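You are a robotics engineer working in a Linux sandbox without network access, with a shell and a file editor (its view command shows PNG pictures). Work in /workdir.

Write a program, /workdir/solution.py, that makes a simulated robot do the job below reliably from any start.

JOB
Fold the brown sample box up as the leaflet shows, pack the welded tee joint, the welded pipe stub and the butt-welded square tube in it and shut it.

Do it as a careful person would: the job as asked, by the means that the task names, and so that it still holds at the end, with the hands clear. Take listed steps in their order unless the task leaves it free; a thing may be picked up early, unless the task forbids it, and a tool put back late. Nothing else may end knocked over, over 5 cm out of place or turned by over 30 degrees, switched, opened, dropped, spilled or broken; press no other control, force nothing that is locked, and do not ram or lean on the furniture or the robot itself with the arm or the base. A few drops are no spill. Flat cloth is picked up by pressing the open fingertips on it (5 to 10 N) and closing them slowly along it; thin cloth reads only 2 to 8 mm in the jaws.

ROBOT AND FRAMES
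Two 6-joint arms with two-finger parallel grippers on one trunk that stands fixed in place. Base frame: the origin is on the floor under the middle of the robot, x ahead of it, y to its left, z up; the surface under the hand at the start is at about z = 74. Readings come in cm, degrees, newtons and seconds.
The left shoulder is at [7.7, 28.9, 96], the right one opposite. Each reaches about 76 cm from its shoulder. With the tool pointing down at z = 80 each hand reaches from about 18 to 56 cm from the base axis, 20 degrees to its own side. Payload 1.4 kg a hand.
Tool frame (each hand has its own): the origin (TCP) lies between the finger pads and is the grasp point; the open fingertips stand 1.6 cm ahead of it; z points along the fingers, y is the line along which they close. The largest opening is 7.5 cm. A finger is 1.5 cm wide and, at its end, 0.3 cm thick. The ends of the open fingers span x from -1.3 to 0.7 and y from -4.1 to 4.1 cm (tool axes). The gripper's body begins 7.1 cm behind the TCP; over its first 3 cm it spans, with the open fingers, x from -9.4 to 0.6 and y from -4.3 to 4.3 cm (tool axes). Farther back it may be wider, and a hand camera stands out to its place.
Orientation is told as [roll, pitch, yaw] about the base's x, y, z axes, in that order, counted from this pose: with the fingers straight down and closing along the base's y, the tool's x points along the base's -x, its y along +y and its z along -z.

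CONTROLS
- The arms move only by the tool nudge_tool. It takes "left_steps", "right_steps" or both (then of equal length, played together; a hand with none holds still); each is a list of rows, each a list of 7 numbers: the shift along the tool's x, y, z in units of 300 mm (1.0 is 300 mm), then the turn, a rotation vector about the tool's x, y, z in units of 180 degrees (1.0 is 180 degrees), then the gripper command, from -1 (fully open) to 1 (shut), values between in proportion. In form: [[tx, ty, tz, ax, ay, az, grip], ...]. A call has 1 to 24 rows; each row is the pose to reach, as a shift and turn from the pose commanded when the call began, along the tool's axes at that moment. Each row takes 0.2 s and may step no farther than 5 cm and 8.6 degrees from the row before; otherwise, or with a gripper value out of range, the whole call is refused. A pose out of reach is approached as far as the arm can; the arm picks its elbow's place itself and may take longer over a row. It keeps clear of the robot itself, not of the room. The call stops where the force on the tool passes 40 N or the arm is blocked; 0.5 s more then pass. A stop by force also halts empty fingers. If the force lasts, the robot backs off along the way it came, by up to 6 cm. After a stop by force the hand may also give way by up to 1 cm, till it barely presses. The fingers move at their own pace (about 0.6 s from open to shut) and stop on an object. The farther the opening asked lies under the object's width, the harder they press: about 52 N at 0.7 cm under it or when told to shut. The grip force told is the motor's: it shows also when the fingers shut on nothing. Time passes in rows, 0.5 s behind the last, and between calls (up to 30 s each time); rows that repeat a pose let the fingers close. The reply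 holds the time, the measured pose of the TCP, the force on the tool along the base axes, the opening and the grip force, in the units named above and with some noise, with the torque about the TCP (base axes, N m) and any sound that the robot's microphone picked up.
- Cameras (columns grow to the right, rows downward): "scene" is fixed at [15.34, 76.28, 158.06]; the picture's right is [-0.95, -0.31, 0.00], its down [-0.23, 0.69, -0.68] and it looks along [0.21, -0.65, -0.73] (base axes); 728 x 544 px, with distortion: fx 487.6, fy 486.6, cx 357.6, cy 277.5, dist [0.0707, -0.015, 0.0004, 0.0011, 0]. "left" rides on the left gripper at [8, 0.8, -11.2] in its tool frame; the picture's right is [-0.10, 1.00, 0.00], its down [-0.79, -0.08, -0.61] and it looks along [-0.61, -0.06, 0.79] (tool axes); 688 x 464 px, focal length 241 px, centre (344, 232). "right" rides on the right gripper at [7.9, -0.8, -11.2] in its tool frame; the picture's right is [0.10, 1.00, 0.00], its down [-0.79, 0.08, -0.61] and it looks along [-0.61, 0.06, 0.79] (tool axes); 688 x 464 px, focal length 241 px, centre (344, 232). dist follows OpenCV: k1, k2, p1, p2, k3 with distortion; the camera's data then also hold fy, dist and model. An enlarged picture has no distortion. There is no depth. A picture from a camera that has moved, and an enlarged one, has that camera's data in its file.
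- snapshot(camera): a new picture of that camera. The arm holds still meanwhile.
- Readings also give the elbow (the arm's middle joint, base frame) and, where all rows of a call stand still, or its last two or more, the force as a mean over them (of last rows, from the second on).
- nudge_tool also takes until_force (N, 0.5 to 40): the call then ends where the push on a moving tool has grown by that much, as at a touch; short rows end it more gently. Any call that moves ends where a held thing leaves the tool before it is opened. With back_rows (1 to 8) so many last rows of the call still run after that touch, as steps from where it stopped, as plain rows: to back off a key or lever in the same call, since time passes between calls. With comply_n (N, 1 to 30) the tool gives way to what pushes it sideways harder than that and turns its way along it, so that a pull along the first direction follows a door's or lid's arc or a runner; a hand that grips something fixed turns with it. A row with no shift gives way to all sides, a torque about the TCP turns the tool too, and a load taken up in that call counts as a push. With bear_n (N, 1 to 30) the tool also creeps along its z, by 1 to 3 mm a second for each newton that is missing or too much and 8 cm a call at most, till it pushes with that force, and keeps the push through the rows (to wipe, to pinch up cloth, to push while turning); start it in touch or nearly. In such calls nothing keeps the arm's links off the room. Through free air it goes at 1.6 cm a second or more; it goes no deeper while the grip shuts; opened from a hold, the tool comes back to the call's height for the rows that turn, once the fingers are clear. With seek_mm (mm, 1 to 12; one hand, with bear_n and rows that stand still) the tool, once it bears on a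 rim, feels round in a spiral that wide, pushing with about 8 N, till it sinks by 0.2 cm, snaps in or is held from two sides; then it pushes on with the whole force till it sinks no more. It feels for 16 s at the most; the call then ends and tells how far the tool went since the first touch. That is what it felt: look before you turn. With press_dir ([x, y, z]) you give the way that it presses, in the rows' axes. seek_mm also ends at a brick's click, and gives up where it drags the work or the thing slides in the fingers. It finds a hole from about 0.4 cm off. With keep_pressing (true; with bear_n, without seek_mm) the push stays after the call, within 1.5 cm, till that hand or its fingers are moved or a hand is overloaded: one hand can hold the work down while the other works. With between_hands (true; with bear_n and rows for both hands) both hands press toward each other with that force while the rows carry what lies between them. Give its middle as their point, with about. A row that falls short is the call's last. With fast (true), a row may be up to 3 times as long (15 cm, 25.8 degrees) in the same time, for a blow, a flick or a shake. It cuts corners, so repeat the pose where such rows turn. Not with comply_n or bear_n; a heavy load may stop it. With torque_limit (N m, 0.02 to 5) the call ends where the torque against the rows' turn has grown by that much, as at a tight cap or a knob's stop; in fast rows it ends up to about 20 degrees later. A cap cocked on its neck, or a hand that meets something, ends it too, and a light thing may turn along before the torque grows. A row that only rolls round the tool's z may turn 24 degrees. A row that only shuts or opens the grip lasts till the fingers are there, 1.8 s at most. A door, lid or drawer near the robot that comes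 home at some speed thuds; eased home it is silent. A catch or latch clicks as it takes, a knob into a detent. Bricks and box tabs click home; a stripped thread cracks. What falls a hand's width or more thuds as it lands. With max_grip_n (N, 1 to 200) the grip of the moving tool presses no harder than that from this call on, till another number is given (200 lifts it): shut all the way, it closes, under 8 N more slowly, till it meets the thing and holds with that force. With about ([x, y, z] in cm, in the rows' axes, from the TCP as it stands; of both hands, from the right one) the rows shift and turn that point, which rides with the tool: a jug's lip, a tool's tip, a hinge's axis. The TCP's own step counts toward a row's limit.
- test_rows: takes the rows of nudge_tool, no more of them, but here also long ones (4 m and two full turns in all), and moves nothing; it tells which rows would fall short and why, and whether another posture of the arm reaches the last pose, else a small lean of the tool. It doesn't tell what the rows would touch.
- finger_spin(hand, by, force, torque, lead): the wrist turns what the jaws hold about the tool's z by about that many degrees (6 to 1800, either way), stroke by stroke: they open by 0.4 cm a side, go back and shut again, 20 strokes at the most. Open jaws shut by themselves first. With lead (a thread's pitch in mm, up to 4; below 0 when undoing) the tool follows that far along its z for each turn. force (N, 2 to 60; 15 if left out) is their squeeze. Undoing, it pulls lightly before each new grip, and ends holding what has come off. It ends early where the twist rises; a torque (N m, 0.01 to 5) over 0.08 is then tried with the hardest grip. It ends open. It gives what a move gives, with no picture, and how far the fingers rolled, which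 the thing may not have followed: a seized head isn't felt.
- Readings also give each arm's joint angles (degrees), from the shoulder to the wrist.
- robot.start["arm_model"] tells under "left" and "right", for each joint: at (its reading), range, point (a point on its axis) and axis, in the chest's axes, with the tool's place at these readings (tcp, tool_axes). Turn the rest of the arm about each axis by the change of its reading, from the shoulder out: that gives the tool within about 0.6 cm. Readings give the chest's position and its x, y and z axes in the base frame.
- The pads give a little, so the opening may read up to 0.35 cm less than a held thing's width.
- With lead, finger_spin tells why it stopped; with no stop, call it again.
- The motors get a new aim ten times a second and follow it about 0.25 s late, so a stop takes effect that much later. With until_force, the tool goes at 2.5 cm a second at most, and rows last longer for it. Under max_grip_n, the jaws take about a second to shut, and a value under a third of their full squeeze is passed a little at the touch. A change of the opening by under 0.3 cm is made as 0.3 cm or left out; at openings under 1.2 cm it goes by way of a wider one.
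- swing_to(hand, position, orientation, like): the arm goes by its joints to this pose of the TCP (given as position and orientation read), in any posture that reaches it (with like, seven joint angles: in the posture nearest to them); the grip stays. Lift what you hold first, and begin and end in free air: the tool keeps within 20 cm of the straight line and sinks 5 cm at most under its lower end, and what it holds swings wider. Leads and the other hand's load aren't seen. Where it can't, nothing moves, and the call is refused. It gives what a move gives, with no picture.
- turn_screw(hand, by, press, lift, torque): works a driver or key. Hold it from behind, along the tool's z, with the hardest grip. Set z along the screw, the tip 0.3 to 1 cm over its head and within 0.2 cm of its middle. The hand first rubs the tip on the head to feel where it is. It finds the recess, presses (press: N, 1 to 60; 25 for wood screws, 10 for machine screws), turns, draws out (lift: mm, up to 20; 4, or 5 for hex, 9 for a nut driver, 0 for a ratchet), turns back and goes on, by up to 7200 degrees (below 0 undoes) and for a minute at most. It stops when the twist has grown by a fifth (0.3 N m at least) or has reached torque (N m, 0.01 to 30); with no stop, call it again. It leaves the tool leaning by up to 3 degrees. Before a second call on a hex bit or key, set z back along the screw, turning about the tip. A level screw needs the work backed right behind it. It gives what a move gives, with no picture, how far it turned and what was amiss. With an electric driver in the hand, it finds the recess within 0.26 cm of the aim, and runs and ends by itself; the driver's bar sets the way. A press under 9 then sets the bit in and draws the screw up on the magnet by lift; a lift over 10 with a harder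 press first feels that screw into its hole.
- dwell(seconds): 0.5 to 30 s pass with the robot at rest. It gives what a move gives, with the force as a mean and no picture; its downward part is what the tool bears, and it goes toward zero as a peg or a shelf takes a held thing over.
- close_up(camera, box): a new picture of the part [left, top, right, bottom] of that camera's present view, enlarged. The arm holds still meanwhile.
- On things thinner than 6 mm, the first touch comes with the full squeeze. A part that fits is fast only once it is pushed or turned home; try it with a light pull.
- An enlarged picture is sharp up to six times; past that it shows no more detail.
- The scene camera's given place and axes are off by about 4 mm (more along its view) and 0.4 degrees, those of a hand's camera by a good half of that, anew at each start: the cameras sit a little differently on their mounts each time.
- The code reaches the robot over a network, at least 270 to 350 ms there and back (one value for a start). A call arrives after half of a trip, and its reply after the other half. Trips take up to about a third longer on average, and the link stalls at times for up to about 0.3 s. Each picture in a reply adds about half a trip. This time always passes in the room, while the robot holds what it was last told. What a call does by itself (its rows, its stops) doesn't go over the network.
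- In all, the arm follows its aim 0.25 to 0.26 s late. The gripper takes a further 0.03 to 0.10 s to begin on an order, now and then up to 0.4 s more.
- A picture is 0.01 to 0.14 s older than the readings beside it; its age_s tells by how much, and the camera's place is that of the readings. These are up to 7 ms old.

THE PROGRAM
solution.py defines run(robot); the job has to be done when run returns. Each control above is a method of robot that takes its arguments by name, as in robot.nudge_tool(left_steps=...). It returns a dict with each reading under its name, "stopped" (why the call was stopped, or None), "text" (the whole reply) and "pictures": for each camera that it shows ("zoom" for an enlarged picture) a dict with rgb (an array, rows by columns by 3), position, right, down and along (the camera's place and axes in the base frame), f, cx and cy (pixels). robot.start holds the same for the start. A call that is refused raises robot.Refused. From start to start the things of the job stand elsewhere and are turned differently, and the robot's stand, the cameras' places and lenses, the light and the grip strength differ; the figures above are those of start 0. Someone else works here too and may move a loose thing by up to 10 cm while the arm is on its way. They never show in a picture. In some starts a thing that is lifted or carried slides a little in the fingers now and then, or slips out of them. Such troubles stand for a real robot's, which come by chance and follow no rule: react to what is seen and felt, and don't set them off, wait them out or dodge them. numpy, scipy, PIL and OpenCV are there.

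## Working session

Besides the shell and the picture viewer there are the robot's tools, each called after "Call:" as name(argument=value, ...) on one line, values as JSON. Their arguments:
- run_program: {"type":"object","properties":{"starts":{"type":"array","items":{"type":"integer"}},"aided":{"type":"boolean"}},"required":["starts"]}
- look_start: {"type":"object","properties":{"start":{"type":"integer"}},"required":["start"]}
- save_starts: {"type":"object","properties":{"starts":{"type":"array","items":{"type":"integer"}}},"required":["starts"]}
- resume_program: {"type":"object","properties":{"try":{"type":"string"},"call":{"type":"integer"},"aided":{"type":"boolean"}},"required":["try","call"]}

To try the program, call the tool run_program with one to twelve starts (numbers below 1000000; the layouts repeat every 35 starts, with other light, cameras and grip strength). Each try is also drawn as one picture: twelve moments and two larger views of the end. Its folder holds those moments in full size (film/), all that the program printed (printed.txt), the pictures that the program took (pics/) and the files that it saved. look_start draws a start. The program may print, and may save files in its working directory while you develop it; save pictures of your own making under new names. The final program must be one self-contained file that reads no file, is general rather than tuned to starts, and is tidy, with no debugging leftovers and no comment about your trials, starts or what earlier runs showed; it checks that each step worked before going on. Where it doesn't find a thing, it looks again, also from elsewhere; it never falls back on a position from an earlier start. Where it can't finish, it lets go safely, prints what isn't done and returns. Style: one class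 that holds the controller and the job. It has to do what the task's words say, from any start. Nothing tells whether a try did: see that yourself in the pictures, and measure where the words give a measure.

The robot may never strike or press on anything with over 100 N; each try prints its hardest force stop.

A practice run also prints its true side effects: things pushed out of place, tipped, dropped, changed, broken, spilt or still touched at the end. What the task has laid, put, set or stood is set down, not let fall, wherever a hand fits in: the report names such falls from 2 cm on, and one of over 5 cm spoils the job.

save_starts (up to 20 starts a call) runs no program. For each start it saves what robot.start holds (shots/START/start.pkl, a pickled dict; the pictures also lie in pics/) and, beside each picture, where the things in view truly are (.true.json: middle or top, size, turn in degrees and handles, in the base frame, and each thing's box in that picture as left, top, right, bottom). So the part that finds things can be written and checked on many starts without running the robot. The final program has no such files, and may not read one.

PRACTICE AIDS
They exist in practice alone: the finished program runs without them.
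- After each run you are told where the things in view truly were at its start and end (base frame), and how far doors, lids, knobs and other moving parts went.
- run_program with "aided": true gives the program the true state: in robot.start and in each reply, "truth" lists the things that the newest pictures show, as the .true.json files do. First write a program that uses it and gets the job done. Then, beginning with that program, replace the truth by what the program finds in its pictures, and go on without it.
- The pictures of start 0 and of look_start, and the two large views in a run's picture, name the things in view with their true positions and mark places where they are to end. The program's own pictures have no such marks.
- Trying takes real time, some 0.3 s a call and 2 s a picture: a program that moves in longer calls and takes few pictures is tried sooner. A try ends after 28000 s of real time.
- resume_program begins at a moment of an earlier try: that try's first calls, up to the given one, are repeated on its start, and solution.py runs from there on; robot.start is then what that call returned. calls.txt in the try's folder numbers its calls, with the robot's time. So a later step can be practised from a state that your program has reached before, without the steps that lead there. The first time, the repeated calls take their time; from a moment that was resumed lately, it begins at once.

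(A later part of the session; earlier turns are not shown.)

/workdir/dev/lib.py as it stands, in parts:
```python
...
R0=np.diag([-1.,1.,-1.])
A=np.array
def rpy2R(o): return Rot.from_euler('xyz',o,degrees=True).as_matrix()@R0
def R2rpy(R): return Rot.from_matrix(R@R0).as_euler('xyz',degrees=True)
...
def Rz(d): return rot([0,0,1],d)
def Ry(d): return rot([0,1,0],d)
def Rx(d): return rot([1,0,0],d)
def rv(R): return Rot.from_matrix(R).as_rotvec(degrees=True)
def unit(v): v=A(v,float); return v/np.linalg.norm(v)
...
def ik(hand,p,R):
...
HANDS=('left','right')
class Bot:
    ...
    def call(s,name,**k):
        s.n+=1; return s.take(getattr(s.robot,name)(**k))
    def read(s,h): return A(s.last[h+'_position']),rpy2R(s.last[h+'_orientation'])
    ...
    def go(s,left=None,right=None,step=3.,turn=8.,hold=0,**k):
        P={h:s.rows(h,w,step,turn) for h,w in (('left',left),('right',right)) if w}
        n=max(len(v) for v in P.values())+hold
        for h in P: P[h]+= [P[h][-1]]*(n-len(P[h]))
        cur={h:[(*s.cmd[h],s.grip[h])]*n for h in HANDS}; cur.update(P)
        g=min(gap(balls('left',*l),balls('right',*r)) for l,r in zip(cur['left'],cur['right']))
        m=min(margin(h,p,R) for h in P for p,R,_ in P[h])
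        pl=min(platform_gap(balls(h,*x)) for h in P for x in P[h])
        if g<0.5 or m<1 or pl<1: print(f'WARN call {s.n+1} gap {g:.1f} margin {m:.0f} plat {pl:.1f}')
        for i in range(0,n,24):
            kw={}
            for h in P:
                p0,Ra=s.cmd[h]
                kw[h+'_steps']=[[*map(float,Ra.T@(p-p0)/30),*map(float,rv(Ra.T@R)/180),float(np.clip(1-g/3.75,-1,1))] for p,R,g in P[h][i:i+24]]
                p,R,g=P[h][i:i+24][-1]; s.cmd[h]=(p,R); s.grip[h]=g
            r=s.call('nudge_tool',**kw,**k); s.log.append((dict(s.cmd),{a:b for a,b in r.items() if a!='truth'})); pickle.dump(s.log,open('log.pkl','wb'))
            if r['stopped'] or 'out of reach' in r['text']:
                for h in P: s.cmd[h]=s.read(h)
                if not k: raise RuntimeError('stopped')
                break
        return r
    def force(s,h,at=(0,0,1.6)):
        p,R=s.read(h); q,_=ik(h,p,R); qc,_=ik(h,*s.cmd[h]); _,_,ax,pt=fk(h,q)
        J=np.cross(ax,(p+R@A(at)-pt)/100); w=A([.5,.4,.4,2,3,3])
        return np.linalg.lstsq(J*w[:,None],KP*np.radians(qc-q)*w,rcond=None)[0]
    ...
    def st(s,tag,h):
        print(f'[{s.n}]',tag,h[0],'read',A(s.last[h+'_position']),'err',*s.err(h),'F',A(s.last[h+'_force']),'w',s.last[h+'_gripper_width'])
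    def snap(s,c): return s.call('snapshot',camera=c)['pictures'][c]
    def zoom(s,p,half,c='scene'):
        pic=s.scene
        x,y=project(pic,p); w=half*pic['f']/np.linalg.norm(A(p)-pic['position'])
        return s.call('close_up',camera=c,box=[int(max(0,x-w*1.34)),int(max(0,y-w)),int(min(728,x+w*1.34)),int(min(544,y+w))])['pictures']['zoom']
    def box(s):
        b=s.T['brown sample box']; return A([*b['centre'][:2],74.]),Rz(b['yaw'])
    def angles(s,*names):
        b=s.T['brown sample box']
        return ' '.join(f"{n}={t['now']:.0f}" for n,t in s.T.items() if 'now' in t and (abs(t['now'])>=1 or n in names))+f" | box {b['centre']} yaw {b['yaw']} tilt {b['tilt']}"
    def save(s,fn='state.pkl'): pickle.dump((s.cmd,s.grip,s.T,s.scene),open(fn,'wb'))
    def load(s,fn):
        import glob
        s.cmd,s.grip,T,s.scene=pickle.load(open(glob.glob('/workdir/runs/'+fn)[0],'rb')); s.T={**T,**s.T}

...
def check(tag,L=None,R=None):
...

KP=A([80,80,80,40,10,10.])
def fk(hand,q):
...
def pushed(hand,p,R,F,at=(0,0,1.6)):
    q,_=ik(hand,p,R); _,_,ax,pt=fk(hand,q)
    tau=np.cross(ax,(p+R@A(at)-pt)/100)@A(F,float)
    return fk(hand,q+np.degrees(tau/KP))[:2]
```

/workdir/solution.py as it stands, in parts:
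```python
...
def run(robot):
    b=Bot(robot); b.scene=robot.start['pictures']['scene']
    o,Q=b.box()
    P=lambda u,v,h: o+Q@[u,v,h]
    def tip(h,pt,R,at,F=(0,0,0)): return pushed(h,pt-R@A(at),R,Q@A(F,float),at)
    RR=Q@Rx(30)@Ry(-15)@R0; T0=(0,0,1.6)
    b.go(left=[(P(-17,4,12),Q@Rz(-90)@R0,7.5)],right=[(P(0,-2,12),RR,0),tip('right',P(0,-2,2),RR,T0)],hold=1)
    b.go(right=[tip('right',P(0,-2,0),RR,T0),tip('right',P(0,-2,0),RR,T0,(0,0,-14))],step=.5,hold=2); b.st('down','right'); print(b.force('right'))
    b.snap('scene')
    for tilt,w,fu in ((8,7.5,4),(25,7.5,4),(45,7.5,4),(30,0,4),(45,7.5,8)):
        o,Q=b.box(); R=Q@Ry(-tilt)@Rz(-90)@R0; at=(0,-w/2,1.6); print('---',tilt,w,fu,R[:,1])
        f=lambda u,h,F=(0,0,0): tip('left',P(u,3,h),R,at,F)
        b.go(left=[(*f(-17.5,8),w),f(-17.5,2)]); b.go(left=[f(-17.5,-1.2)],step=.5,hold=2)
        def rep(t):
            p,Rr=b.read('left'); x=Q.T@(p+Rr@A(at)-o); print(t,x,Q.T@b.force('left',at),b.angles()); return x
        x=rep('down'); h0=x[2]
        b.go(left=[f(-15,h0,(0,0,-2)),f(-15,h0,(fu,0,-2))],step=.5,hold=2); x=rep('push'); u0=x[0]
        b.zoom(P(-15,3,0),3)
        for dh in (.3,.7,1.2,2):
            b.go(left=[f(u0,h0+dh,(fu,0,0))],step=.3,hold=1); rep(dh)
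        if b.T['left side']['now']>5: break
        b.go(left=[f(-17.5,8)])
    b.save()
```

```bash
cd /workdir; cat > dev/dry.py <<'E'
"""Kinematic dry run of solution.py: python3 dev/dry.py START [state glob]"""
import sys,json,os,runpy; sys.path.insert(0,'/workdir/dev')
from lib import *
class Mock:
    class Refused(Exception): pass
    def __init__(s,n,state=None):
        s.start=pickle.load(open(f'/workdir/shots/{n%35}/start.pkl','rb')); T={}
        for c in ['scene','left','right']:
            for t in json.load(open(f'/workdir/shots/{n%35}/pics/000_{c}.true.json'))['things']: T[t['name']]=t
        s.start['truth']=list(T.values()); s.r=dict(s.start); s.r['text']=''
        s.c={h:(A(s.start[h+'_position']),rpy2R(s.start[h+'_orientation'])) for h in HANDS}
        if state:
            import glob
            s.c,_,T,_=pickle.load(open(glob.glob('/workdir/runs/'+state)[0],'rb')); s.r['truth']=s.start['truth']=list(T.values())
    def nudge_tool(s,**k):
        for h in HANDS:
            if h+'_steps' in k:
                r=A(k[h+'_steps'][-1]); p,R=s.c[h]; s.c[h]=(p+R@r[:3]*30,R@Rot.from_rotvec(r[3:6]*180,degrees=True).as_matrix())
                s.r[h+'_gripper_width']=3.75*(1-r[6])
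            s.r[h+'_position']=list(s.c[h][0]); s.r[h+'_orientation']=list(R2rpy(s.c[h][1]))
        return dict(s.r)
    def snapshot(s,camera): return dict(s.r)
    def close_up(s,camera,box): return {**s.r,'pictures':{'zoom':s.r['pictures'][camera]}}
    def dwell(s,seconds): return dict(s.r)
os.makedirs('/tmp/dry',exist_ok=True); os.chdir('/tmp/dry')
runpy.run_path('/workdir/solution.py')['run'](Mock(int(sys.argv[1]),*sys.argv[2:]))
E
sed -i 's/RR=Q@Rx(30)@Ry(-15)@R0/RR=Rz(45)@Ry(-38)@R0/; s/P(0,-2,/P(2,-2,/g; s/P(-17,4,12),Q@Rz(-90)@R0/P(-17,6,12),Q@Rx(-10)@Rz(-90)@R0/; s/R=Q@Ry(-tilt)@Rz(-90)/R=Q@Ry(-tilt)@Rz(-90)/; s/P(u,3,h)/P(u,5,h)/;s/P(-15,3,0)/P(-15,5,0)/' solution.py; python3 dev/dry.py 16 | grep -E "WARN|Err"; sed -i 's/Rz(45)@Ry(-38)@R0/Rz(60)@Ry(-45)@R0/' solution.py;  python3 dev/dry.py 16 | grep -E "WARN|Err"
```

```text
WARN call 1 gap -2.3 margin 20 plat 8.0
WARN call 2 gap -1.4 margin 54 plat 21.9
WARN call 5 gap -6.4 margin 38 plat 10.0
WARN call 6 gap -6.4 margin 50 plat 10.6
WARN call 7 gap -6.9 margin 54 plat 11.0
WARN call 9 gap -6.9 margin 53 plat 13.8
WARN call 10 gap -5.1 margin 53 plat 15.4
WARN call 11 gap -4.9 margin 52 plat 15.3
WARN call 12 gap -4.5 margin 50 plat 15.3
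WARN call 13 gap -3.5 margin 38 plat 11.2
WARN call 14 gap -4.6 margin 40 plat 6.8
WARN call 15 gap -2.6 margin 54 plat 6.8
WARN call 16 gap -3.1 margin 60 plat 7.3
WARN call 18 gap -4.7 margin 60 plat 9.8
WARN call 19 gap -5.1 margin 60 plat 11.2
WARN call 20 gap -5.5 margin 60 plat 11.2
WARN call 21 gap -5.9 margin 58 plat 11.2
WARN call 22 gap -5.6 margin 42 plat 7.6
WARN call 23 gap -4.4 margin 43 plat 2.7
WARN call 27 gap 0.3 margin 40 plat 5.6
WARN call 28 gap 0.1 margin 40 plat 6.5
WARN call 29 gap -0.2 margin 40 plat 6.5
WARN call 30 gap -0.5 margin 40 plat 6.5
WARN call 31 gap -1.2 margin 41 plat 3.2
WARN call 32 gap -1.6 margin 43 plat 2.9
WARN call 36 gap -0.6 margin 55 plat 5.9
WARN call 37 gap -0.9 margin 55 plat 6.9
WARN call 38 gap -1.1 margin 55 plat 6.9
WARN call 39 gap -1.5 margin 55 plat 6.9
WARN call 40 gap -1.8 margin 44 plat 3.2
WARN call 41 gap -1.4 margin 43 plat 2.7
WARN call 45 gap -1.2 margin 37 plat 6.2
WARN call 46 gap -1.2 margin 37 plat 8.3
WARN call 47 gap -1.4 margin 37 plat 8.3
WARN call 48 gap -1.8 margin 37 plat 8.3
WARN call 49 gap -1.6 margin 38 plat 3.2
WARN call 1 gap -0.1 margin 20 plat 8.0
WARN call 5 gap -3.6 margin 38 plat 10.0
WARN call 6 gap -3.7 margin 50 plat 10.6
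WARN call 7 gap -4.1 margin 54 plat 11.0
WARN call 9 gap -3.5 margin 53 plat 13.8
WARN call 10 gap -2.8 margin 53 plat 15.4
WARN call 11 gap -2.5 margin 52 plat 15.3
WARN call 12 gap -2.1 margin 50 plat 15.3
WARN call 13 gap -1.3 margin 38 plat 11.2
WARN call 14 gap -3.3 margin 40 plat 6.8
WARN call 15 gap -2.1 margin 54 plat 6.8
WARN call 16 gap -2.9 margin 60 plat 7.3
WARN call 18 gap -3.5 margin 60 plat 9.8
WARN call 19 gap -3.7 margin 60 plat 11.2
WARN call 20 gap -3.8 margin 60 plat 11.2
WARN call 21 gap -3.9 margin 58 plat 11.2
WARN call 22 gap -3.4 margin 42 plat 7.6
WARN call 23 gap -2.9 margin 43 plat 2.7
WARN call 30 gap 0.4 margin 40 plat 6.5
WARN call 31 gap -0.0 margin 41 plat 3.2
WARN call 32 gap -1.0 margin 43 plat 2.9
WARN call 36 gap 0.3 margin 55 plat 5.9
WARN call 37 gap 0.1 margin 55 plat 6.9
WARN call 38 gap -0.2 margin 55 plat 6.9
WARN call 39 gap -0.5 margin 55 plat 6.9
WARN call 40 gap -1.0 margin 44 plat 3.2
WARN call 41 gap -0.5 margin 43 plat 2.7
WARN call 45 gap -0.6 margin 37 plat 6.2
WARN call 46 gap -0.8 margin 37 plat 8.3
WARN call 47 gap -1.0 margin 37 plat 8.3
WARN call 48 gap -1.4 margin 37 plat 8.3
WARN call 49 gap -0.9 margin 38 plat 3.2
```

```bash
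cd /workdir; sed -i 's/R=Q@Ry(-tilt)@Rz(-90)@R0; at=(0,-w\/2,1.6)/R=Q@Ry(-tilt)@Rx(-25)@Rz(-90)@R0; at=(0.6,-w\/2,1.6)/; s/P(-17,6,12),Q@Rx(-10)/P(-17,6,12),Q@Rx(-25)/; s/P(2,-2,/P(3,-2,/g' solution.py; python3 dev/dry.py 16 | grep -E "WARN|Err" | head -8
```

```text
WARN call 23 gap 4.2 margin 38 plat 0.8
WARN call 24 gap 5.7 margin 38 plat 0.8
WARN call 41 gap 4.5 margin 38 plat 0.8
WARN call 42 gap 5.7 margin 38 plat 0.8
```

```bash
cd /workdir; sed -i 's/(45,7.5,/(40,7.5,/g' solution.py; python3 dev/dry.py 16 | grep -E "WARN|Err" | head -8
```

```text
(no output)
```

Call:
run_program(starts=[16], aided=true)

```text
start 16: the program crashed; ended at 10 s after 2 calls; force stops 0; side effects: sample box is still touched; picture: runs/011_start16/film.png
truly, at the start (base frame, cm): brown sample box middle [48.1, 8.1, 74.1], turned 27.0 degrees; welded tee joint middle [39.9, -20.3, 75.3], turned 166.0 degrees; brown sample box inside top [48.0, 8.2, 74.3], turned 27.0 degrees; welded pipe stub middle [53.9, -31.5, 75.3], turned 44.0 degrees; butt-welded square tube middle [65.5, -16.7, 75.2], turned 52.0 degrees; brown sample box left back ear middle [31.6, 12.3, 74.1], turned to 0.0 degrees (shut 90.0, open 0.0); brown sample box left side middle [36.6, 2.3, 74.1], turned to 0.0 degrees (shut 90.0, open 0.0); brown sample box left front ear middle [41.8, -7.8, 74.1], turned to -0.0 degrees (shut 90.0, open 0.0); brown sample box left lid wing middle [27.4, 22.8, 74.1], turned to 0.0 degrees (shut 90.0, open 0.0); brown sample box back wall middle [42.9, 18.2, 74.1], turned to -0.0 degrees (shut 90.0, open 0.0); brown sample box lid middle [38.1, 27.8, 74.1], turned to 0.0 degrees (shut 90.0, open 0.0); brown sample box inner wall middle [55.9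, -7.3, 74.1], turned to -0.0 degrees (shut 90.0, open 0.0); brown sample box wall top middle [54.6, -4.7, 74.1], turned to -0.0 degrees (shut 90.0, open 0.0); brown sample box front wall middle [53.2, -2.0, 74.1], turned to -0.0 degrees (shut 90.0, open 0.0); brown sample box lid flap middle [33.4, 37.0, 74.1], turned to 0.0 degrees (shut 90.0, open 0.0); brown sample box right back ear middle [54.4, 23.9, 74.1], turned to 0.0 degrees (shut 90.0, open 0.0)
truly, at the end (base frame, cm): brown sample box middle [48.3, 8.3, 74.1], turned 27.0 degrees; welded tee joint middle [39.9, -20.3, 75.3], turned 166.0 degrees; brown sample box inside top [48.3, 8.4, 74.3], turned 27.0 degrees; welded pipe stub middle [53.9, -31.5, 75.3], turned 44.0 degrees; butt-welded square tube middle [65.5, -16.7, 75.2], turned 52.0 degrees; brown sample box front wall middle [53.5, -1.8, 74.2], turned to 0.0 degrees (shut 90.0, open 0.0); brown sample box right side middle [59.7, 14.2, 74.2], turned to 0.0 degrees (shut 90.0, open 0.0); brown sample box right front ear middle [64.9, 4.1, 74.2], turned to 0.0 degrees (shut 90.0, open 0.0); brown sample box wall top middle [54.9, -4.4, 74.2], turned to -0.0 degrees (shut 90.0, open 0.0); brown sample box left back ear middle [31.8, 12.5, 74.2], turned to 0.0 degrees (shut 90.0, open 0.0); brown sample box left side middle [36.9, 2.4, 74.2], turned to 0.0 degrees (shut 90.0, open 0.0); brown sample box inner wall middle [56.2, -7.0, 74.2], turned to -0.0 degrees (shut 90.0, open 0.0); brown sample box back wall middle [43.2, 18.4, 74.2], turned to 0.0 degrees (shut 90.0, open 0.0); brown sample box right back ear middle [54.6, 24.2, 74.2], turned to 0.0 degrees (shut 90.0, open 0.0); brown sample box left front ear middle [42.1, -7.6, 74.2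], turned to 0.0 degrees (shut 90.0, open 0.0); brown sample box left lid wing middle [27.6, 22.9, 74.2], turned to 0.0 degrees (shut 90.0, open 0.0)
truly, parts that move: brown sample box left back ear turns from 90 (shut) to 0 (open) degrees: 0 at the start, 0 to 0 on the way, 0 at the end; brown sample box left side turns from 90 (shut) to 0 (open) degrees: 0 at the start, 0 to 0 on the way, 0 at the end; brown sample box left front ear turns from 90 (shut) to 0 (open) degrees: -0 at the start, -0 to -0 on the way, 0 at the end; brown sample box left lid wing turns from 90 (shut) to 0 (open) degrees: 0 at the start, 0 to 0 on the way, 0 at the end; brown sample box back wall turns from 90 (shut) to 0 (open) degrees: -0 at the start, -0 to -0 on the way, 0 at the end; brown sample box lid turns from 90 (shut) to 0 (open) degrees: 0 at the start, 0 to 0 on the way, 0 at the end; brown sample box inner wall turns from 90 (shut) to 0 (open) degrees: -0 at the start, -0 to -0 on the way, -0 at the end; brown sample box wall top turns from 90 (shut) to 0 (open) degrees: -0 at the start, -0 to -0 on the way, -0 at the end
STOPPED stopped in row 24 (right hand): the arm was blocked (hand on something outside); the commanded pose is now the measured one
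NOTE 2 stops so far: 1
NOTE 2 stopped in row 24 (right hand): the arm was blocked (hand on something outside); the commanded pose is now the measured one
Traceback (most recent call last):
  File "solution.py", line 10, in run
    b.go(right=[tip('right',P(3,-2,0),RR,T0),tip('right',P(3,-2,0),RR,T0,(0,0,-14))],step=.5,hold=2); b.st('down','right'); print(b.force('right'))
    ~~~~^^^^^^^^^^^^^^^^^^^^^^^^^^^^^^^^^^^^^^^^^^^^^^^^^^^^^^^^^^^^^^^^^^^^^^^^^^^^^^^^^^^^^^^^^^^^
  File "/workdir/dev/lib.py", line 91, in go
    if not k: raise RuntimeError('stopped')
              ^^^^^^^^^^^^^^^^^^^^^^^^^^^^^
RuntimeError: stopped
```

```bash
cd /workdir; python3 - <<'E'
import sys; sys.path.insert(0,'/workdir/dev')
from lib import *
for f in ('011_start16',):
  for cmd,r in pickle.load(open(f'runs/{f}/log.pkl','rb')):
    h='right'; p,R=cmd[h]; print(p,r[h+'_position'],ik(h,p,R)[0],np.delete(r[h+'_joint angles'],2),r[h+'_force'],r[h+'_torque'],r['t'])
o=A([48.1,8.1,74]);Q=Rz(27);R=Rz(60)@Ry(-45)@R0;p=o+Q@[3,-2,0]-1.6*R[:,2]
for F in (0,5,10,14):
    a=pushed('right',p,R,(0,0,-F)); print(F,a[0]-p,ik('right',*a)[0]-ik('right',p,R)[0])
E
```

```text
[51.12  6.7  77.13] [51.06, 6.95, 77.38] [ 35.61  55.72  80.11   1.84  73.02 -17.78] [ 35.9  55.4  80.4   1.4  73.4 -17.3] [0.4, 0.7, 0.1] [-0.04, 0.04, -0.01] 4.0
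[46.86  2.81 67.35] [53.49, 8.25, 77.05] [ 35.61  64.06  83.67   1.93  75.42 -17.78] [ 35.5  58.5  80.6 -10.1  73.1 -18. ] [-1.0, -0.4, -0.2] [0.09, -0.04, 0.03] 10.2
0 [-0. -0.  0.] [0. 0. 0. 0. 0. 0.]
5 [-1.4  -1.3  -2.92] [0.   2.04 1.24 0.99 0.86 0.  ]
10 [-2.94 -2.71 -5.68] [0.   4.09 2.48 1.99 1.71 0.  ]
14 [-4.26 -3.89 -7.78] [0.   5.72 3.47 2.79 2.4  0.  ]
```

```bash
cd /workdir; sed -i 's/KP=A(\[80,80,80,40,10,10.\])/KP=A([80,80,80,10,10,10.])/' dev/lib.py; sed -i 's/RR=Rz(60)@Ry(-45)@R0/RR=Rz(45)@Ry(-28)@R0/; s/P(3,-2,/P(3,-5,/g; s/(0,0,-14)/(2,0,-7)/' solution.py; python3 dev/dry.py 16 | grep -E "WARN|Err" | head -8
```

```text
(no output)
```

Call:
run_program(starts=[16], aided=true)

```text
start 16: the program crashed; ended at 48 s after 24 calls; force stops 1, the hardest at 40 N; side effects: none; picture: runs/012_start16/film.png
truly, at the start (base frame, cm): brown sample box middle [48.1, 8.1, 74.1], turned 27.0 degrees; welded tee joint middle [39.9, -20.3, 75.3], turned 166.0 degrees; brown sample box inside top [48.0, 8.2, 74.3], turned 27.0 degrees; welded pipe stub middle [53.9, -31.5, 75.3], turned 44.0 degrees; butt-welded square tube middle [65.5, -16.7, 75.2], turned 52.0 degrees; brown sample box left back ear middle [31.6, 12.3, 74.1], turned to 0.0 degrees (shut 90.0, open 0.0); brown sample box left side middle [36.6, 2.3, 74.1], turned to 0.0 degrees (shut 90.0, open 0.0); brown sample box left front ear middle [41.8, -7.8, 74.1], turned to -0.0 degrees (shut 90.0, open 0.0); brown sample box left lid wing middle [27.4, 22.8, 74.1], turned to 0.0 degrees (shut 90.0, open 0.0); brown sample box back wall middle [42.9, 18.2, 74.1], turned to -0.0 degrees (shut 90.0, open 0.0); brown sample box lid middle [38.1, 27.8, 74.1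], turned to 0.0 degrees (shut 90.0, open 0.0); brown sample box inner wall middle [55.9, -7.3, 74.1], turned to -0.0 degrees (shut 90.0, open 0.0); brown sample box wall top middle [54.6, -4.7, 74.1], turned to -0.0 degrees (shut 90.0, open 0.0); brown sample box front wall middle [53.2, -2.0, 74.1], turned to -0.0 degrees (shut 90.0, open 0.0); brown sample box lid flap middle [33.4, 37.0, 74.1], turned to 0.0 degrees (shut 90.0, open 0.0); brown sample box right back ear middle [54.4, 23.9, 74.1], turned to 0.0 degrees (shut 90.0, open 0.0)
truly, at the end (base frame, cm): brown sample box middle [50.1, 9.2, 74.1], turned 20.0 degrees; welded tee joint middle [39.9, -20.3, 75.3], turned 166.0 degrees; brown sample box inside top [50.0, 9.4, 74.3], turned 20.0 degrees; welded pipe stub middle [53.9, -31.5, 75.3], turned 44.0 degrees; butt-welded square tube middle [65.5, -16.7, 75.2], turned 52.0 degrees; brown sample box front wall middle [54.0, -1.4, 74.2], turned to 0.0 degrees (shut 90.0, open 0.0); brown sample box left side middle [38.1, 4.8, 74.2], turned to 0.6 degrees (shut 90.0, open 0.0); brown sample box left back ear middle [34.2, 15.4, 74.2], turned to 0.0 degrees (shut 90.0, open 0.0); brown sample box wall top middle [55.0, -4.2, 74.2], turned to -0.0 degrees (shut 90.0, open 0.0); brown sample box inner wall middle [56.0, -7.0, 74.2], turned to -0.0 degrees (shut 90.0, open 0.0); brown sample box right front ear middle [66.0, 3.1, 74.2], turned to 0.3 degrees (shut 90.0, open 0.0); brown sample box right side middle [62.1, 13.6, 74.2], turned to 0.1 degrees (shut 90.0, open 0.0); brown sample box back wall middle [46.2, 19.8, 74.1], turned to 0.0 degrees (shut 90.0, open 0.0); brown sample box left front ear middle [42.0, -5.8, 74.2], turned to 0.0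 degrees (shut 90.0, open 0.0); brown sample box left lid wing middle [31.3, 26.2, 74.2], turned to 0.0 degrees (shut 90.0, open 0.0); brown sample box right back ear middle [58.2, 24.2, 74.2], turned to 0.0 degrees (shut 90.0, open 0.0)
truly, parts that move: brown sample box left back ear turns from 90 (shut) to 0 (open) degrees: 0 at the start, 0 to 0 on the way, 0 at the end; brown sample box left side turns from 90 (shut) to 0 (open) degrees: 0 at the start, 0 to 1.4 on the way, 0.6 at the end; brown sample box left front ear turns from 90 (shut) to 0 (open) degrees: -0 at the start, -0 to -0 on the way, 0 at the end; brown sample box left lid wing turns from 90 (shut) to 0 (open) degrees: 0 at the start, 0 to 0 on the way, 0 at the end; brown sample box back wall turns from 90 (shut) to 0 (open) degrees: -0 at the start, -0 to -0 on the way, 0 at the end; brown sample box lid turns from 90 (shut) to 0 (open) degrees: 0 at the start, 0 to 0 on the way, -0 at the end; brown sample box inner wall turns from 90 (shut) to 0 (open) degrees: -0 at the start, -0 to -0 on the way, -0 at the end; brown sample box wall top turns from 90 (shut) to 0 (open) degrees: -0 at the start, -0 to -0 on the way, -0 at the end
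[2] down r read [52.61  4.47 76.43] err [1.35 1.31 4.11] [ 3.   -3.3   0.08] F [-1.3 -0.2 10.1] w 0.0
[  3.04   2.09 -10.03]
--- 8 7.5 4 [0.88 0.45 0.14]
down [-17.56   4.9    0.37] [  0.47  -6.14 -15.97]  | box [48.1, 8.1, 74.1] yaw 27.0 tilt 0
push [-14.96   5.53   0.4 ] [ 4.14 -1.24 -4.33]  | box [48.5, 8.3, 74.1] yaw 26.0 tilt 0
0.3 [-14.43   5.65   0.46] [ 2.89 -0.86  0.06]  | box [48.9, 8.5, 74.1] yaw 25.0 tilt 0
0.7 [-14.35   5.71   0.61] [ 2.55 -0.08  2.39] left side=1 | box [49.0, 8.6, 74.1] yaw 25.0 tilt 0
1.2 [-13.08   4.9    1.79] [ 0.93 -0.33  0.05] left side=1 | box [49.0, 8.6, 74.1] yaw 25.0 tilt 0
2 [-12.67   4.45   2.62] [0.14 0.61 1.69] left side=1 | box [49.0, 8.6, 74.1] yaw 25.0 tilt 0
--- 25 7.5 4 [0.82 0.38 0.42]
down [-17.44   4.91   0.52] [  6.46  -8.11 -20.93] left side=1 | box [49.0, 8.6, 74.1] yaw 25.0 tilt 0
push [-15.36   5.57   0.56] [ 5.87 -1.93 -6.14]  | box [49.2, 8.7, 74.1] yaw 24.0 tilt 0
0.3 [-14.67   5.93   0.69] [ 2.89 -1.06  0.04] left side=1 | box [49.6, 8.9, 74.1] yaw 23.0 tilt 0
0.7 [-14.67   5.88   0.9 ] [ 1.82 -0.09  2.47] left side=1 | box [49.7, 8.9, 74.1] yaw 23.0 tilt 0
1.2 [-13.48   4.78   2.31] [-0.03  0.45  1.28]  | box [49.7, 8.9, 74.1] yaw 22.0 tilt 0
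2 [-13.45   4.85   3.09] [-0.16  0.47  1.35]  | box [49.7, 8.9, 74.1] yaw 22.0 tilt 0
--- 40 7.5 4 [0.71 0.29 0.64]
down [-17.56   5.     0.55] [ 12.94  -9.16 -22.24]  | box [49.7, 8.9, 74.1] yaw 22.0 tilt 0
STOPPED stopped in row 9 (left hand): the force on the tool passed its limit at 40 N (the readings are from after the stop); the commanded pose is now the measured one
NOTE 24 stops so far: 1, the hardest at 40 N
NOTE 24 stopped in row 9 (left hand): the force on the tool passed its limit at 40 N (the readings are from after the stop); the commanded pose is now the measured one
Traceback (most recent call last):
  File "solution.py", line 19, in run
    b.go(left=[f(-15,h0,(0,0,-2)),f(-15,h0,(fu,0,-2))],step=.5,hold=2); x=rep('push'); u0=x[0]
    ~~~~^^^^^^^^^^^^^^^^^^^^^^^^^^^^^^^^^^^^^^^^^^^^^^^^^^^^^^^^^^^^^^
  File "/workdir/dev/lib.py", line 91, in go
    if not k: raise RuntimeError('stopped')
              ^^^^^^^^^^^^^^^^^^^^^^^^^^^^^
RuntimeError: stopped
```

```bash
cd /workdir; cat >> dev/lib.py <<'E'

T0=A([0,0,1.6])
def tip(h,pt,R,at=T0,F=(0,0,0)): return pushed(h,A(pt)-R@A(at),R,A(F,float),at)
def tipat(b,h,at=T0):
    p,R=b.read(h); return p+R@A(at)
def land(b,L,depth=.7):
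    """L: hand -> (point,R,at,w). Returns hand -> measured height"""
    b.go(**{h:[(*tip(h,pt+[0,0,1.8],R,at),w)] for h,(pt,R,at,w) in L.items()},hold=1)
    b.go(**{h:[tip(h,pt-[0,0,depth],R,at)] for h,(pt,R,at,w) in L.items()},step=.5,hold=1)
    return {h:tipat(b,h,L[h][2]) for h in L}
def drag(b,goal,yaw,spots,Rs,N=3.5):
    o,Q=b.box()
    b.go(**{h:[(*tip(h,o+Q@[*spots[h],9],Rs[h]),0)] for h in spots})
    z=land(b,{h:(o+Q@[*spots[h],.3],Rs[h],T0,0) for h in spots})
    for it in range(4):
        o,Q=b.box(); G=A([*goal,74.]); ya=(yaw-rv(Q)[2]+180)%360-180
        print('drag',o,rv(Q)[2].round(1),[tipat(b,h) for h in spots])
        if np.linalg.norm(G-o)<.5 and abs(ya)<1.5: break
        W={}
        for h in spots:
            a=tipat(b,h); loc=a-o; pts=[o+(G-o)*t+Rz(ya*t)@loc for t in np.linspace(0,1,21)]
            d=unit((pts[-1]-pts[0])*[1,1,0])
            W[h]=[tip(h,x,Rs[h],T0,d*.5*N-[0,0,N]) for x in pts]
        b.go(**W,step=4.9,hold=1)
    b.go(**{h:[tip(h,tipat(b,h),Rs[h]),tip(h,tipat(b,h)+[0,0,8],Rs[h])] for h in spots})
E
cat > solution.py <<'E'
import sys; sys.path.insert(0,'/workdir/dev')
from lib import *
def run(robot):
    b=Bot(robot); b.scene=robot.start['pictures']['scene']
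    b.go(left=[([32,25,95],R0)])
    drag(b,(46.5,3),0,{'left':(0,17),'right':(0,-11)},{'left':Rx(-10)@Ry(-15)@R0,'right':Rx(15)@Ry(-25)@R0})
    b.snap('scene'); print(b.angles())
    o,Q=b.box()
    P=lambda u,v,h: o+Q@[u,v,h]
    RR=Rz(45)@Ry(-28)@R0
    R=Q@Ry(-35)@Rx(-25)@Rz(-90)@R0; at=(0,-3.75,1.6)
    f=lambda u,h,R=R: tip('left',P(u,4,h),R,at)
    b.go(left=[(*f(-17.5,8),7.5),f(-17.5,-2.3)],right=[tip('right',P(0,-5,8),RR)])
    z=land(b,{'right':(P(0,-5,.3),RR,T0,0)})['right']; b.go(right=[tip('right',z,RR,T0,(0,0,-8))],step=1)
    b.snap('scene'); b.save()
    def rep(t):
        x=Q.T@(tipat(b,'left',at)-o); print(b.n,t,x,Q.T@b.force('left',at),b.angles()); return x
    for u,h in ((-14.6,-2.3),(-14.6,-1),(-14.6,0),(-14.5,1),(-14,2),(-16,-1),(-14,2),(-13,3),(-12,3.5),(-17,3)):
        b.go(left=[f(u,h)],step=.5,hold=2); rep((u,h))
    b.call('dwell',seconds=20); rep('wait')
    b.zoom(P(-10,0,0),14); b.save()
E
python3 dev/dry.py 13 | grep -E "WARN|Err" | head -8
```

```text
WARN call 7 gap 17.5 margin 35 plat 0.5
WARN call 8 gap 5.8 margin 42 plat -1.9
WARN call 9 gap 1.6 margin 42 plat -1.8
WARN call 11 gap -5.5 margin 28 plat -2.4
```

Call:
run_program(starts=[13], aided=true)

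```text
start 13: the program ran to its end; ended at 86 s after 27 calls; force stops 0; side effects: sample box is still touched; picture: runs/013_start13/film.png
truly, at the start (base frame, cm): brown sample box middle [52.3, 3.7, 74.1], turned 29.0 degrees; welded tee joint middle [38.1, -26.2, 75.3], turned 75.0 degrees; brown sample box inside top [52.2, 3.8, 74.3], turned 29.0 degrees; welded pipe stub middle [50.8, -27.3, 75.3], turned -44.0 degrees; butt-welded square tube middle [65.4, -27.0, 75.2], turned 91.0 degrees; brown sample box left back ear middle [35.6, 7.4, 74.1], turned to 0.0 degrees (shut 90.0, open 0.0); brown sample box left lid wing middle [31.2, 17.7, 74.1], turned to 0.0 degrees (shut 90.0, open 0.0); brown sample box left side middle [41.0, -2.5, 74.1], turned to 0.0 degrees (shut 90.0, open 0.0); brown sample box back wall middle [46.8, 13.6, 74.1], turned to -0.0 degrees (shut 90.0, open 0.0); brown sample box lid middle [41.7, 23.1, 74.1], turned to -0.0 degrees (shut 90.0, open 0.0); brown sample box left front ear middle [46.5, -12.3, 74.1], turned to -0.0 degrees (shut 90.0, open 0.0); brown sample box lid flap middle [36.7, 32.2, 74.1], turned to 0.0 degrees (shut 90.0, open 0.0); brown sample box front wall middle [57.7, -6.2, 74.1], turned to -0.0 degrees (shut 90.0, open 0.0); brown sample box right back ear middle [58.1, 19.7, 74.1], turned to 0.0 degrees (shut 90.0, open 0.0); brown sample box right lid wing middle [51.8, 29.0, 74.1], turned to 0.0 degrees (shut 90.0, open 0.0); brown sample box wall top middle [59.2, -8.9, 74.1], turned to -0.0 degrees (shut 90.0, open 0.0)
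truly, at the end (base frame, cm): brown sample box middle [46.7, 3.0, 74.1], turned 2.0 degrees; welded tee joint middle [38.1, -26.2, 75.3], turned 75.0 degrees; brown sample box inside top [46.7, 3.2, 74.3], turned 2.0 degrees; welded pipe stub middle [50.8, -27.3, 75.3], turned -44.0 degrees; butt-welded square tube middle [65.4, -27.0, 75.2], turned 91.0 degrees; brown sample box front wall middle [47.0, -8.3, 74.1], turned to 0.0 degrees (shut 90.0, open 0.0); brown sample box left side middle [33.9, 2.6, 74.1], turned to 0.0 degrees (shut 90.0, open 0.0); brown sample box wall top middle [47.1, -11.3, 74.2], turned to 0.1 degrees (shut 90.0, open 0.0); brown sample box left back ear middle [33.5, 13.9, 74.2], turned to 0.1 degrees (shut 90.0, open 0.0); brown sample box inner wall middle [47.2, -14.2, 74.2], turned to 0.0 degrees (shut 90.0, open 0.0); brown sample box left front ear middle [34.2, -8.6, 74.2], turned to 0.1 degrees (shut 90.0, open 0.0); brown sample box right front ear middle [59.8, -7.8, 74.2], turned to 0.0 degrees (shut 90.0, open 0.0); brown sample box right side middle [59.5, 3.4, 74.2], turned to 0.0 degrees (shut 90.0, open 0.0); brown sample box back wall middle [46.3, 14.3, 74.1], turned to 0.0 degrees (shut 90.0, open 0.0); brown sample box left lid wing middle [34.2, 25.1, 74.2], turned to 0.1 degrees (shut 90.0, open 0.0); brown sample box right back ear middle [59.1, 14.7, 74.2], turned to 0.0 degrees (shut 90.0, open 0.0)
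truly, parts that move: brown sample box left back ear turns from 90 (shut) to 0 (open) degrees: 0 at the start, 0 to 0.1 on the way, 0.1 at the end; brown sample box left lid wing turns from 90 (shut) to 0 (open) degrees: 0 at the start, 0 to 0.1 on the way, 0.1 at the end; brown sample box left side turns from 90 (shut) to 0 (open) degrees: 0 at the start, -0.1 to 0 on the way, 0 at the end; brown sample box back wall turns from 90 (shut) to 0 (open) degrees: -0 at the start, -0 to -0 on the way, 0 at the end; brown sample box lid turns from 90 (shut) to 0 (open) degrees: -0 at the start, -0 to -0 on the way, -0 at the end; brown sample box left front ear turns from 90 (shut) to 0 (open) degrees: -0 at the start, -0 to 0.1 on the way, 0.1 at the end; brown sample box lid flap turns from 90 (shut) to 0 (open) degrees: 0 at the start, 0 to 0 on the way, 0 at the end; brown sample box front wall turns from 90 (shut) to 0 (open) degrees: -0 at the start, -0 to -0 on the way, 0 at the end
drag [52.4  3.7 74. ] 29.0 [array([44.23, 18.58, 74.08]), array([57.86, -5.78, 74.97])]
drag [49.3  2.8 74. ] 14.0 [array([46.46, 20.2 , 74.1 ]), array([47.  , -8.09, 74.92])]
drag [47.3  2.9 74. ] 6.0 [array([48.03, 20.74, 74.08]), array([41.97, -7.21, 74.93])]
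drag [46.7  3.  74. ] 3.0 [array([49.35, 20.67, 74.11]), array([40.38, -6.65, 74.91])]
 | box [46.7, 3.0, 74.1] yaw 2.0 tilt 0
16 (-14.6, -2.3) [-16.24   4.28  -3.  ] [ 3.76 -0.49 -2.93]  | box [46.7, 3.0, 74.1] yaw 2.0 tilt 0
17 (-14.6, -1) [-16.37   4.73  -2.22] [1.22 0.74 3.06]  | box [46.7, 3.0, 74.1] yaw 2.0 tilt 0
18 (-14.6, 0) [-16.35   4.79  -1.33] [0.5  1.07 4.6 ]  | box [46.7, 3.0, 74.1] yaw 2.0 tilt 0
19 (-14.5, 1) [-16.37   4.87  -0.33] [1.5  0.42 2.67]  | box [46.7, 3.0, 74.1] yaw 2.0 tilt 0
20 (-14, 2) [-14.42   3.94   1.57] [-1.5   1.69  3.86]  | box [46.7, 3.0, 74.1] yaw 2.0 tilt 0
21 (-16, -1) [-15.33   3.82  -0.06] [ 4.19 -3.46 -9.65]  | box [46.7, 3.0, 74.1] yaw 2.0 tilt 0
22 (-14, 2) [-14.07   4.04   1.74] [-1.84  1.06  3.15]  | box [46.7, 3.0, 74.1] yaw 2.0 tilt 0
23 (-13, 3) [-13.13   4.09   2.79] [-0.93  0.53  1.64]  | box [46.7, 3.0, 74.1] yaw 2.0 tilt 0
24 (-12, 3.5) [-12.16   4.06   3.34] [-0.52  0.26  0.67]  | box [46.7, 3.0, 74.1] yaw 2.0 tilt 0
25 (-17, 3) [-16.94   4.03   2.97] [-0.52  0.48  1.28]  | box [46.7, 3.0, 74.1] yaw 2.0 tilt 0
26 wait [-16.97   4.03   2.97] [-0.35  0.37  0.95]  | box [46.7, 3.0, 74.1] yaw 2.0 tilt 0
```

```bash
cd /workdir; ls runs/013_start13/pics
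```

```text
000_left.json
000_left.png
000_right.json
000_right.png
000_scene.json
000_scene.png
015_scene.json
015_scene.png
021_scene.json
021_scene.png
037_zoom.json
037_zoom.png
```

View /workdir/runs/013_start13/film.png

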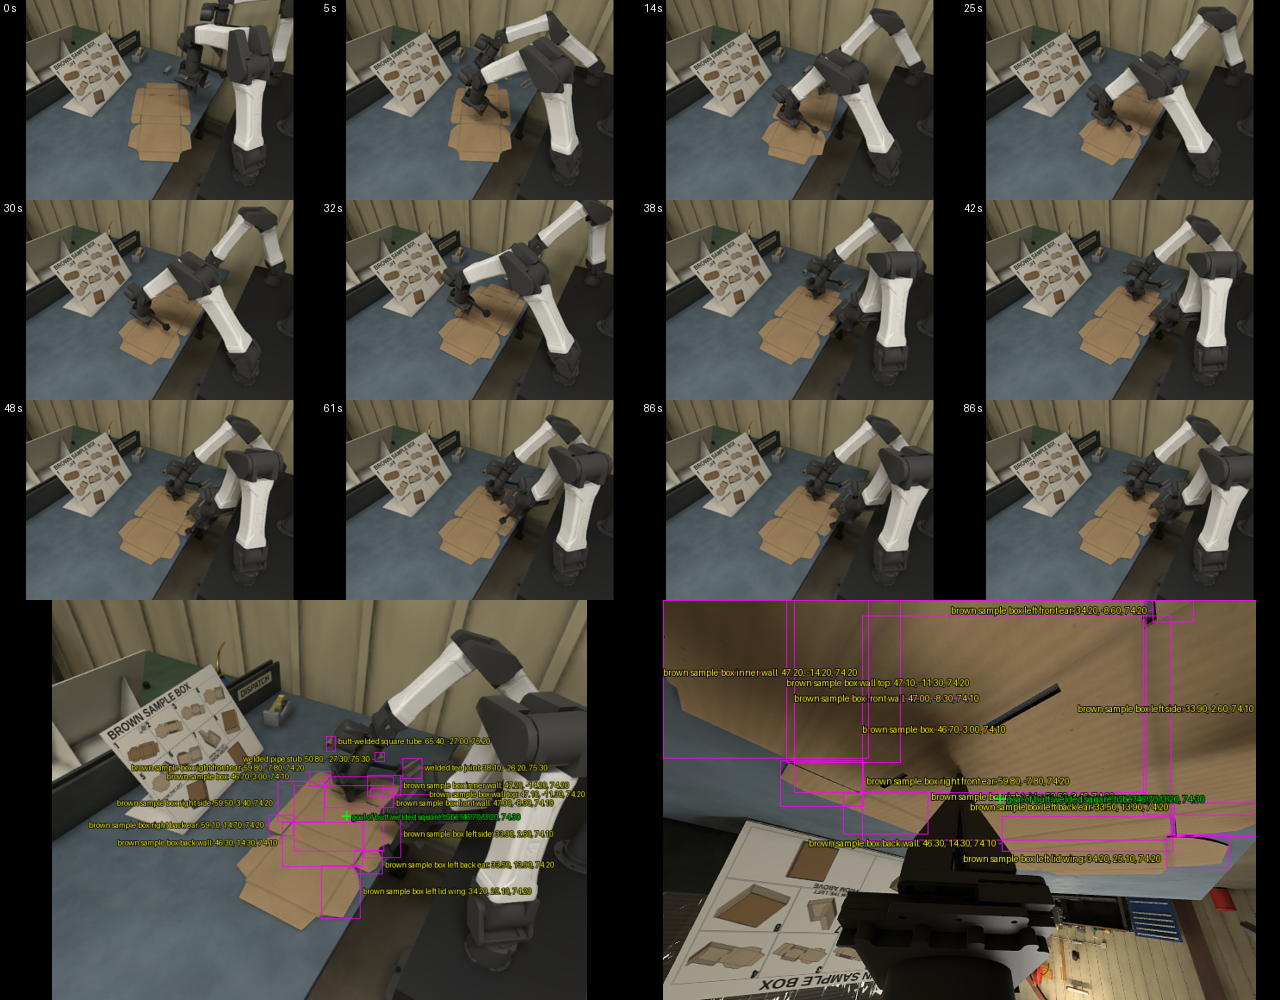

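```bash
cd /workdir; sed -i 's/drag(b,(46.5,3),0/drag(b,(43.3,3),0/; s/Ry(-35)@Rx(-25)/Ry(-26)@Rx(-25)/; s/(-17.5,/(-16.8,/g; s/(-14.6,/(-14.3,/g; s/(-16,-1),(-14,2),(-13,3),(-12,3.5),(-17,3))/(-13.5,2.5),(-12,3),(-11,3),(-15,3))/' solution.py; python3 - <<'E'
import sys; sys.path.insert(0,'/workdir/dev')
from lib import *
R=Ry(-26)@Rx(-25)@Rz(-90)@R0
for h in (8,-2.3): check('',(*tip('left',[43.3-16.8,7,74+h],R,(0,-3.75,1.6)),7.5))
E
```

```text
 l: q[ 51.  -1. 145.   1.  92. -46.] m=30 low=8.8 plat=4.8
 l: q[ 51.  25. 151. -32.  92. -46.] m=24 low=-1.5 plat=3.4
```

Call:
run_program(starts=[13], aided=true)

```text
start 13: the program crashed; ended at 25 s after 7 calls; force stops 0; side effects: sample box is still touched; sample box lid is still touched; sample box left front ear is still touched; picture: runs/014_start13/film.png
truly, at the start (base frame, cm): brown sample box middle [52.3, 3.7, 74.1], turned 29.0 degrees; welded tee joint middle [38.1, -26.2, 75.3], turned 75.0 degrees; brown sample box inside top [52.2, 3.8, 74.3], turned 29.0 degrees; welded pipe stub middle [50.8, -27.3, 75.3], turned -44.0 degrees; butt-welded square tube middle [65.4, -27.0, 75.2], turned 91.0 degrees; brown sample box left back ear middle [35.6, 7.4, 74.1], turned to 0.0 degrees (shut 90.0, open 0.0); brown sample box left lid wing middle [31.2, 17.7, 74.1], turned to 0.0 degrees (shut 90.0, open 0.0); brown sample box left side middle [41.0, -2.5, 74.1], turned to 0.0 degrees (shut 90.0, open 0.0); brown sample box back wall middle [46.8, 13.6, 74.1], turned to -0.0 degrees (shut 90.0, open 0.0); brown sample box lid middle [41.7, 23.1, 74.1], turned to -0.0 degrees (shut 90.0, open 0.0); brown sample box left front ear middle [46.5, -12.3, 74.1], turned to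 -0.0 degrees (shut 90.0, open 0.0); brown sample box lid flap middle [36.7, 32.2, 74.1], turned to 0.0 degrees (shut 90.0, open 0.0); brown sample box front wall middle [57.7, -6.2, 74.1], turned to -0.0 degrees (shut 90.0, open 0.0); brown sample box right back ear middle [58.1, 19.7, 74.1], turned to 0.0 degrees (shut 90.0, open 0.0); brown sample box right lid wing middle [51.8, 29.0, 74.1], turned to 0.0 degrees (shut 90.0, open 0.0); brown sample box wall top middle [59.2, -8.9, 74.1], turned to -0.0 degrees (shut 90.0, open 0.0)
truly, at the end (base frame, cm): brown sample box middle [43.8, 2.8, 74.2], turned 2.0 degrees; welded tee joint middle [38.1, -26.2, 75.3], turned 75.0 degrees; brown sample box inside top [43.7, 3.0, 74.3], turned 2.0 degrees; welded pipe stub middle [50.8, -27.3, 75.3], turned -44.0 degrees; butt-welded square tube middle [65.4, -27.0, 75.2], turned 91.0 degrees; brown sample box left front ear middle [31.3, -8.9, 74.2], turned to 0.0 degrees (shut 90.0, open 0.0); brown sample box lid middle [43.1, 24.9, 74.1], turned to 0.0 degrees (shut 90.0, open 0.0); brown sample box back wall middle [43.4, 14.1, 74.2], turned to -0.0 degrees (shut 90.0, open 0.0); brown sample box left side middle [30.9, 2.4, 74.2], turned to 0.0 degrees (shut 90.0, open 0.0); brown sample box front wall middle [44.1, -8.5, 74.2], turned to 0.0 degrees (shut 90.0, open 0.0); brown sample box right lid wing middle [54.8, 25.6, 74.2], turned to 0.2 degrees (shut 90.0, open 0.0); brown sample box wall top middle [44.2, -11.5, 74.2], turned to 0.1 degrees (shut 90.0, open 0.0); brown sample box left lid wing middle [31.3, 24.9, 74.2], turned to 0.1 degrees (shut 90.0, open 0.0); brown sample box inner wall middle [44.3, -14.5, 74.2], turned to 0.0 degrees (shut 90.0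, open 0.0); brown sample box lid flap middle [42.8, 35.2, 74.2], turned to 0.0 degrees (shut 90.0, open 0.0); brown sample box right back ear middle [56.2, 14.4, 74.2], turned to 0.0 degrees (shut 90.0, open 0.0)
truly, parts that move: brown sample box left back ear turns from 90 (shut) to 0 (open) degrees: 0 at the start, 0 to 0 on the way, 0 at the end; brown sample box left lid wing turns from 90 (shut) to 0 (open) degrees: 0 at the start, 0 to 0.1 on the way, 0.1 at the end; brown sample box left side turns from 90 (shut) to 0 (open) degrees: 0 at the start, 0 to 0 on the way, 0 at the end; brown sample box back wall turns from 90 (shut) to 0 (open) degrees: -0 at the start, -0 to -0 on the way, -0 at the end; brown sample box lid turns from 90 (shut) to 0 (open) degrees: -0 at the start, -0 to -0 on the way, 0 at the end; brown sample box left front ear turns from 90 (shut) to 0 (open) degrees: -0 at the start, -0 to -0 on the way, 0 at the end; brown sample box lid flap turns from 90 (shut) to 0 (open) degrees: 0 at the start, 0 to 0 on the way, 0 at the end; brown sample box front wall turns from 90 (shut) to 0 (open) degrees: -0 at the start, -0 to -0 on the way, 0 at the end
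drag [52.4  3.7 74. ] 29.0 [array([44.2 , 18.62, 74.09]), array([57.94, -5.75, 74.98])]
drag [48.5  3.3 74. ] 19.0 [array([43.  , 20.12, 74.04]), array([43.82, -8.05, 74.91])]
drag [44.9  2.9 74. ] 6.0 [array([43.73, 21.04, 74.06]), array([35.25, -6.13, 74.83])]
NOTE 7 right hand out of reach, approached as far as the arm can: row 21 (row 21: the arm would meet the robot's body; short by 0.3 cm and 0.0 degrees)
Traceback (most recent call last):
  File "solution.py", line 6, in run
    drag(b,(43.3,3),0,{'left':(0,17),'right':(0,-11)},{'left':Rx(-10)@Ry(-15)@R0,'right':Rx(15)@Ry(-25)@R0})
    ~~~~^^^^^^^^^^^^^^^^^^^^^^^^^^^^^^^^^^^^^^^^^^^^^^^^^^^^^^^^^^^^^^^^^^^^^^^^^^^^^^^^^^^^^^^^^^^^^^^^^^^^
  File "/workdir/dev/lib.py", line 180, in drag
    b.go(**W,step=4.9,hold=1)
    ~~~~^^^^^^^^^^^^^^^^^^^^^
  File "/workdir/dev/lib.py", line 91, in go
    if not k: raise RuntimeError('stopped')
              ^^^^^^^^^^^^^^^^^^^^^^^^^^^^^
RuntimeError: stopped
```

```bash
cd /workdir; python3 - <<'E'
s=open('/workdir/dev/lib.py').read()
s=s.replace("s.log.append((dict(s.cmd),{a:b for a,b in r.items() if a!='truth'}))","s.log.append((dict(s.cmd),r,s.n,dict(s.grip)))")
s=s.replace("""    def load(s,fn):""","""    def resume(s,run,call):
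        L=pickle.load(open(f'/workdir/runs/{run}/log.pkl','rb')); L=[l for l in L if l[2]<=call]; s.log=L
        s.cmd,s.grip,s.n=dict(L[-1][0]),dict(L[-1][3]),call
        for l in L:
            for t in l[1].get('truth') or []: s.T[t['name'].replace('brown sample box ','')]=t
        s.scene=pickle.load(open(f"/workdir/shots/{run.split('start')[1].split('_')[0]}/start.pkl",'rb'))['pictures']['scene']
    def load(s,fn):""")
open('/workdir/dev/lib.py','w').write(s)
s=open('/workdir/solution.py').read()
a=s.index("    b=Bot"); e=s.index("    b.snap('scene'); print")
s=s[:a]+"""    b=Bot(robot); b.cmd=dict(pickle.load(open('/workdir/runs/014_start13/log.pkl','rb'))[6][0]); b.n=7
    b.scene=pickle.load(open('/workdir/shots/13/start.pkl','rb'))['pictures']['scene']
    b.go(**{h:[(b.read(h)[0]+[2,0,2],b.read(h)[1]),(b.read(h)[0]+[4,0,10],)] for h in HANDS}); b.st('','left'); b.st('','right')
    for h in HANDS: b.cmd[h]=b.read(h)
"""+s[e:]
open('/workdir/solution.py','w').write(s)
E
```

```text
(no output)
```

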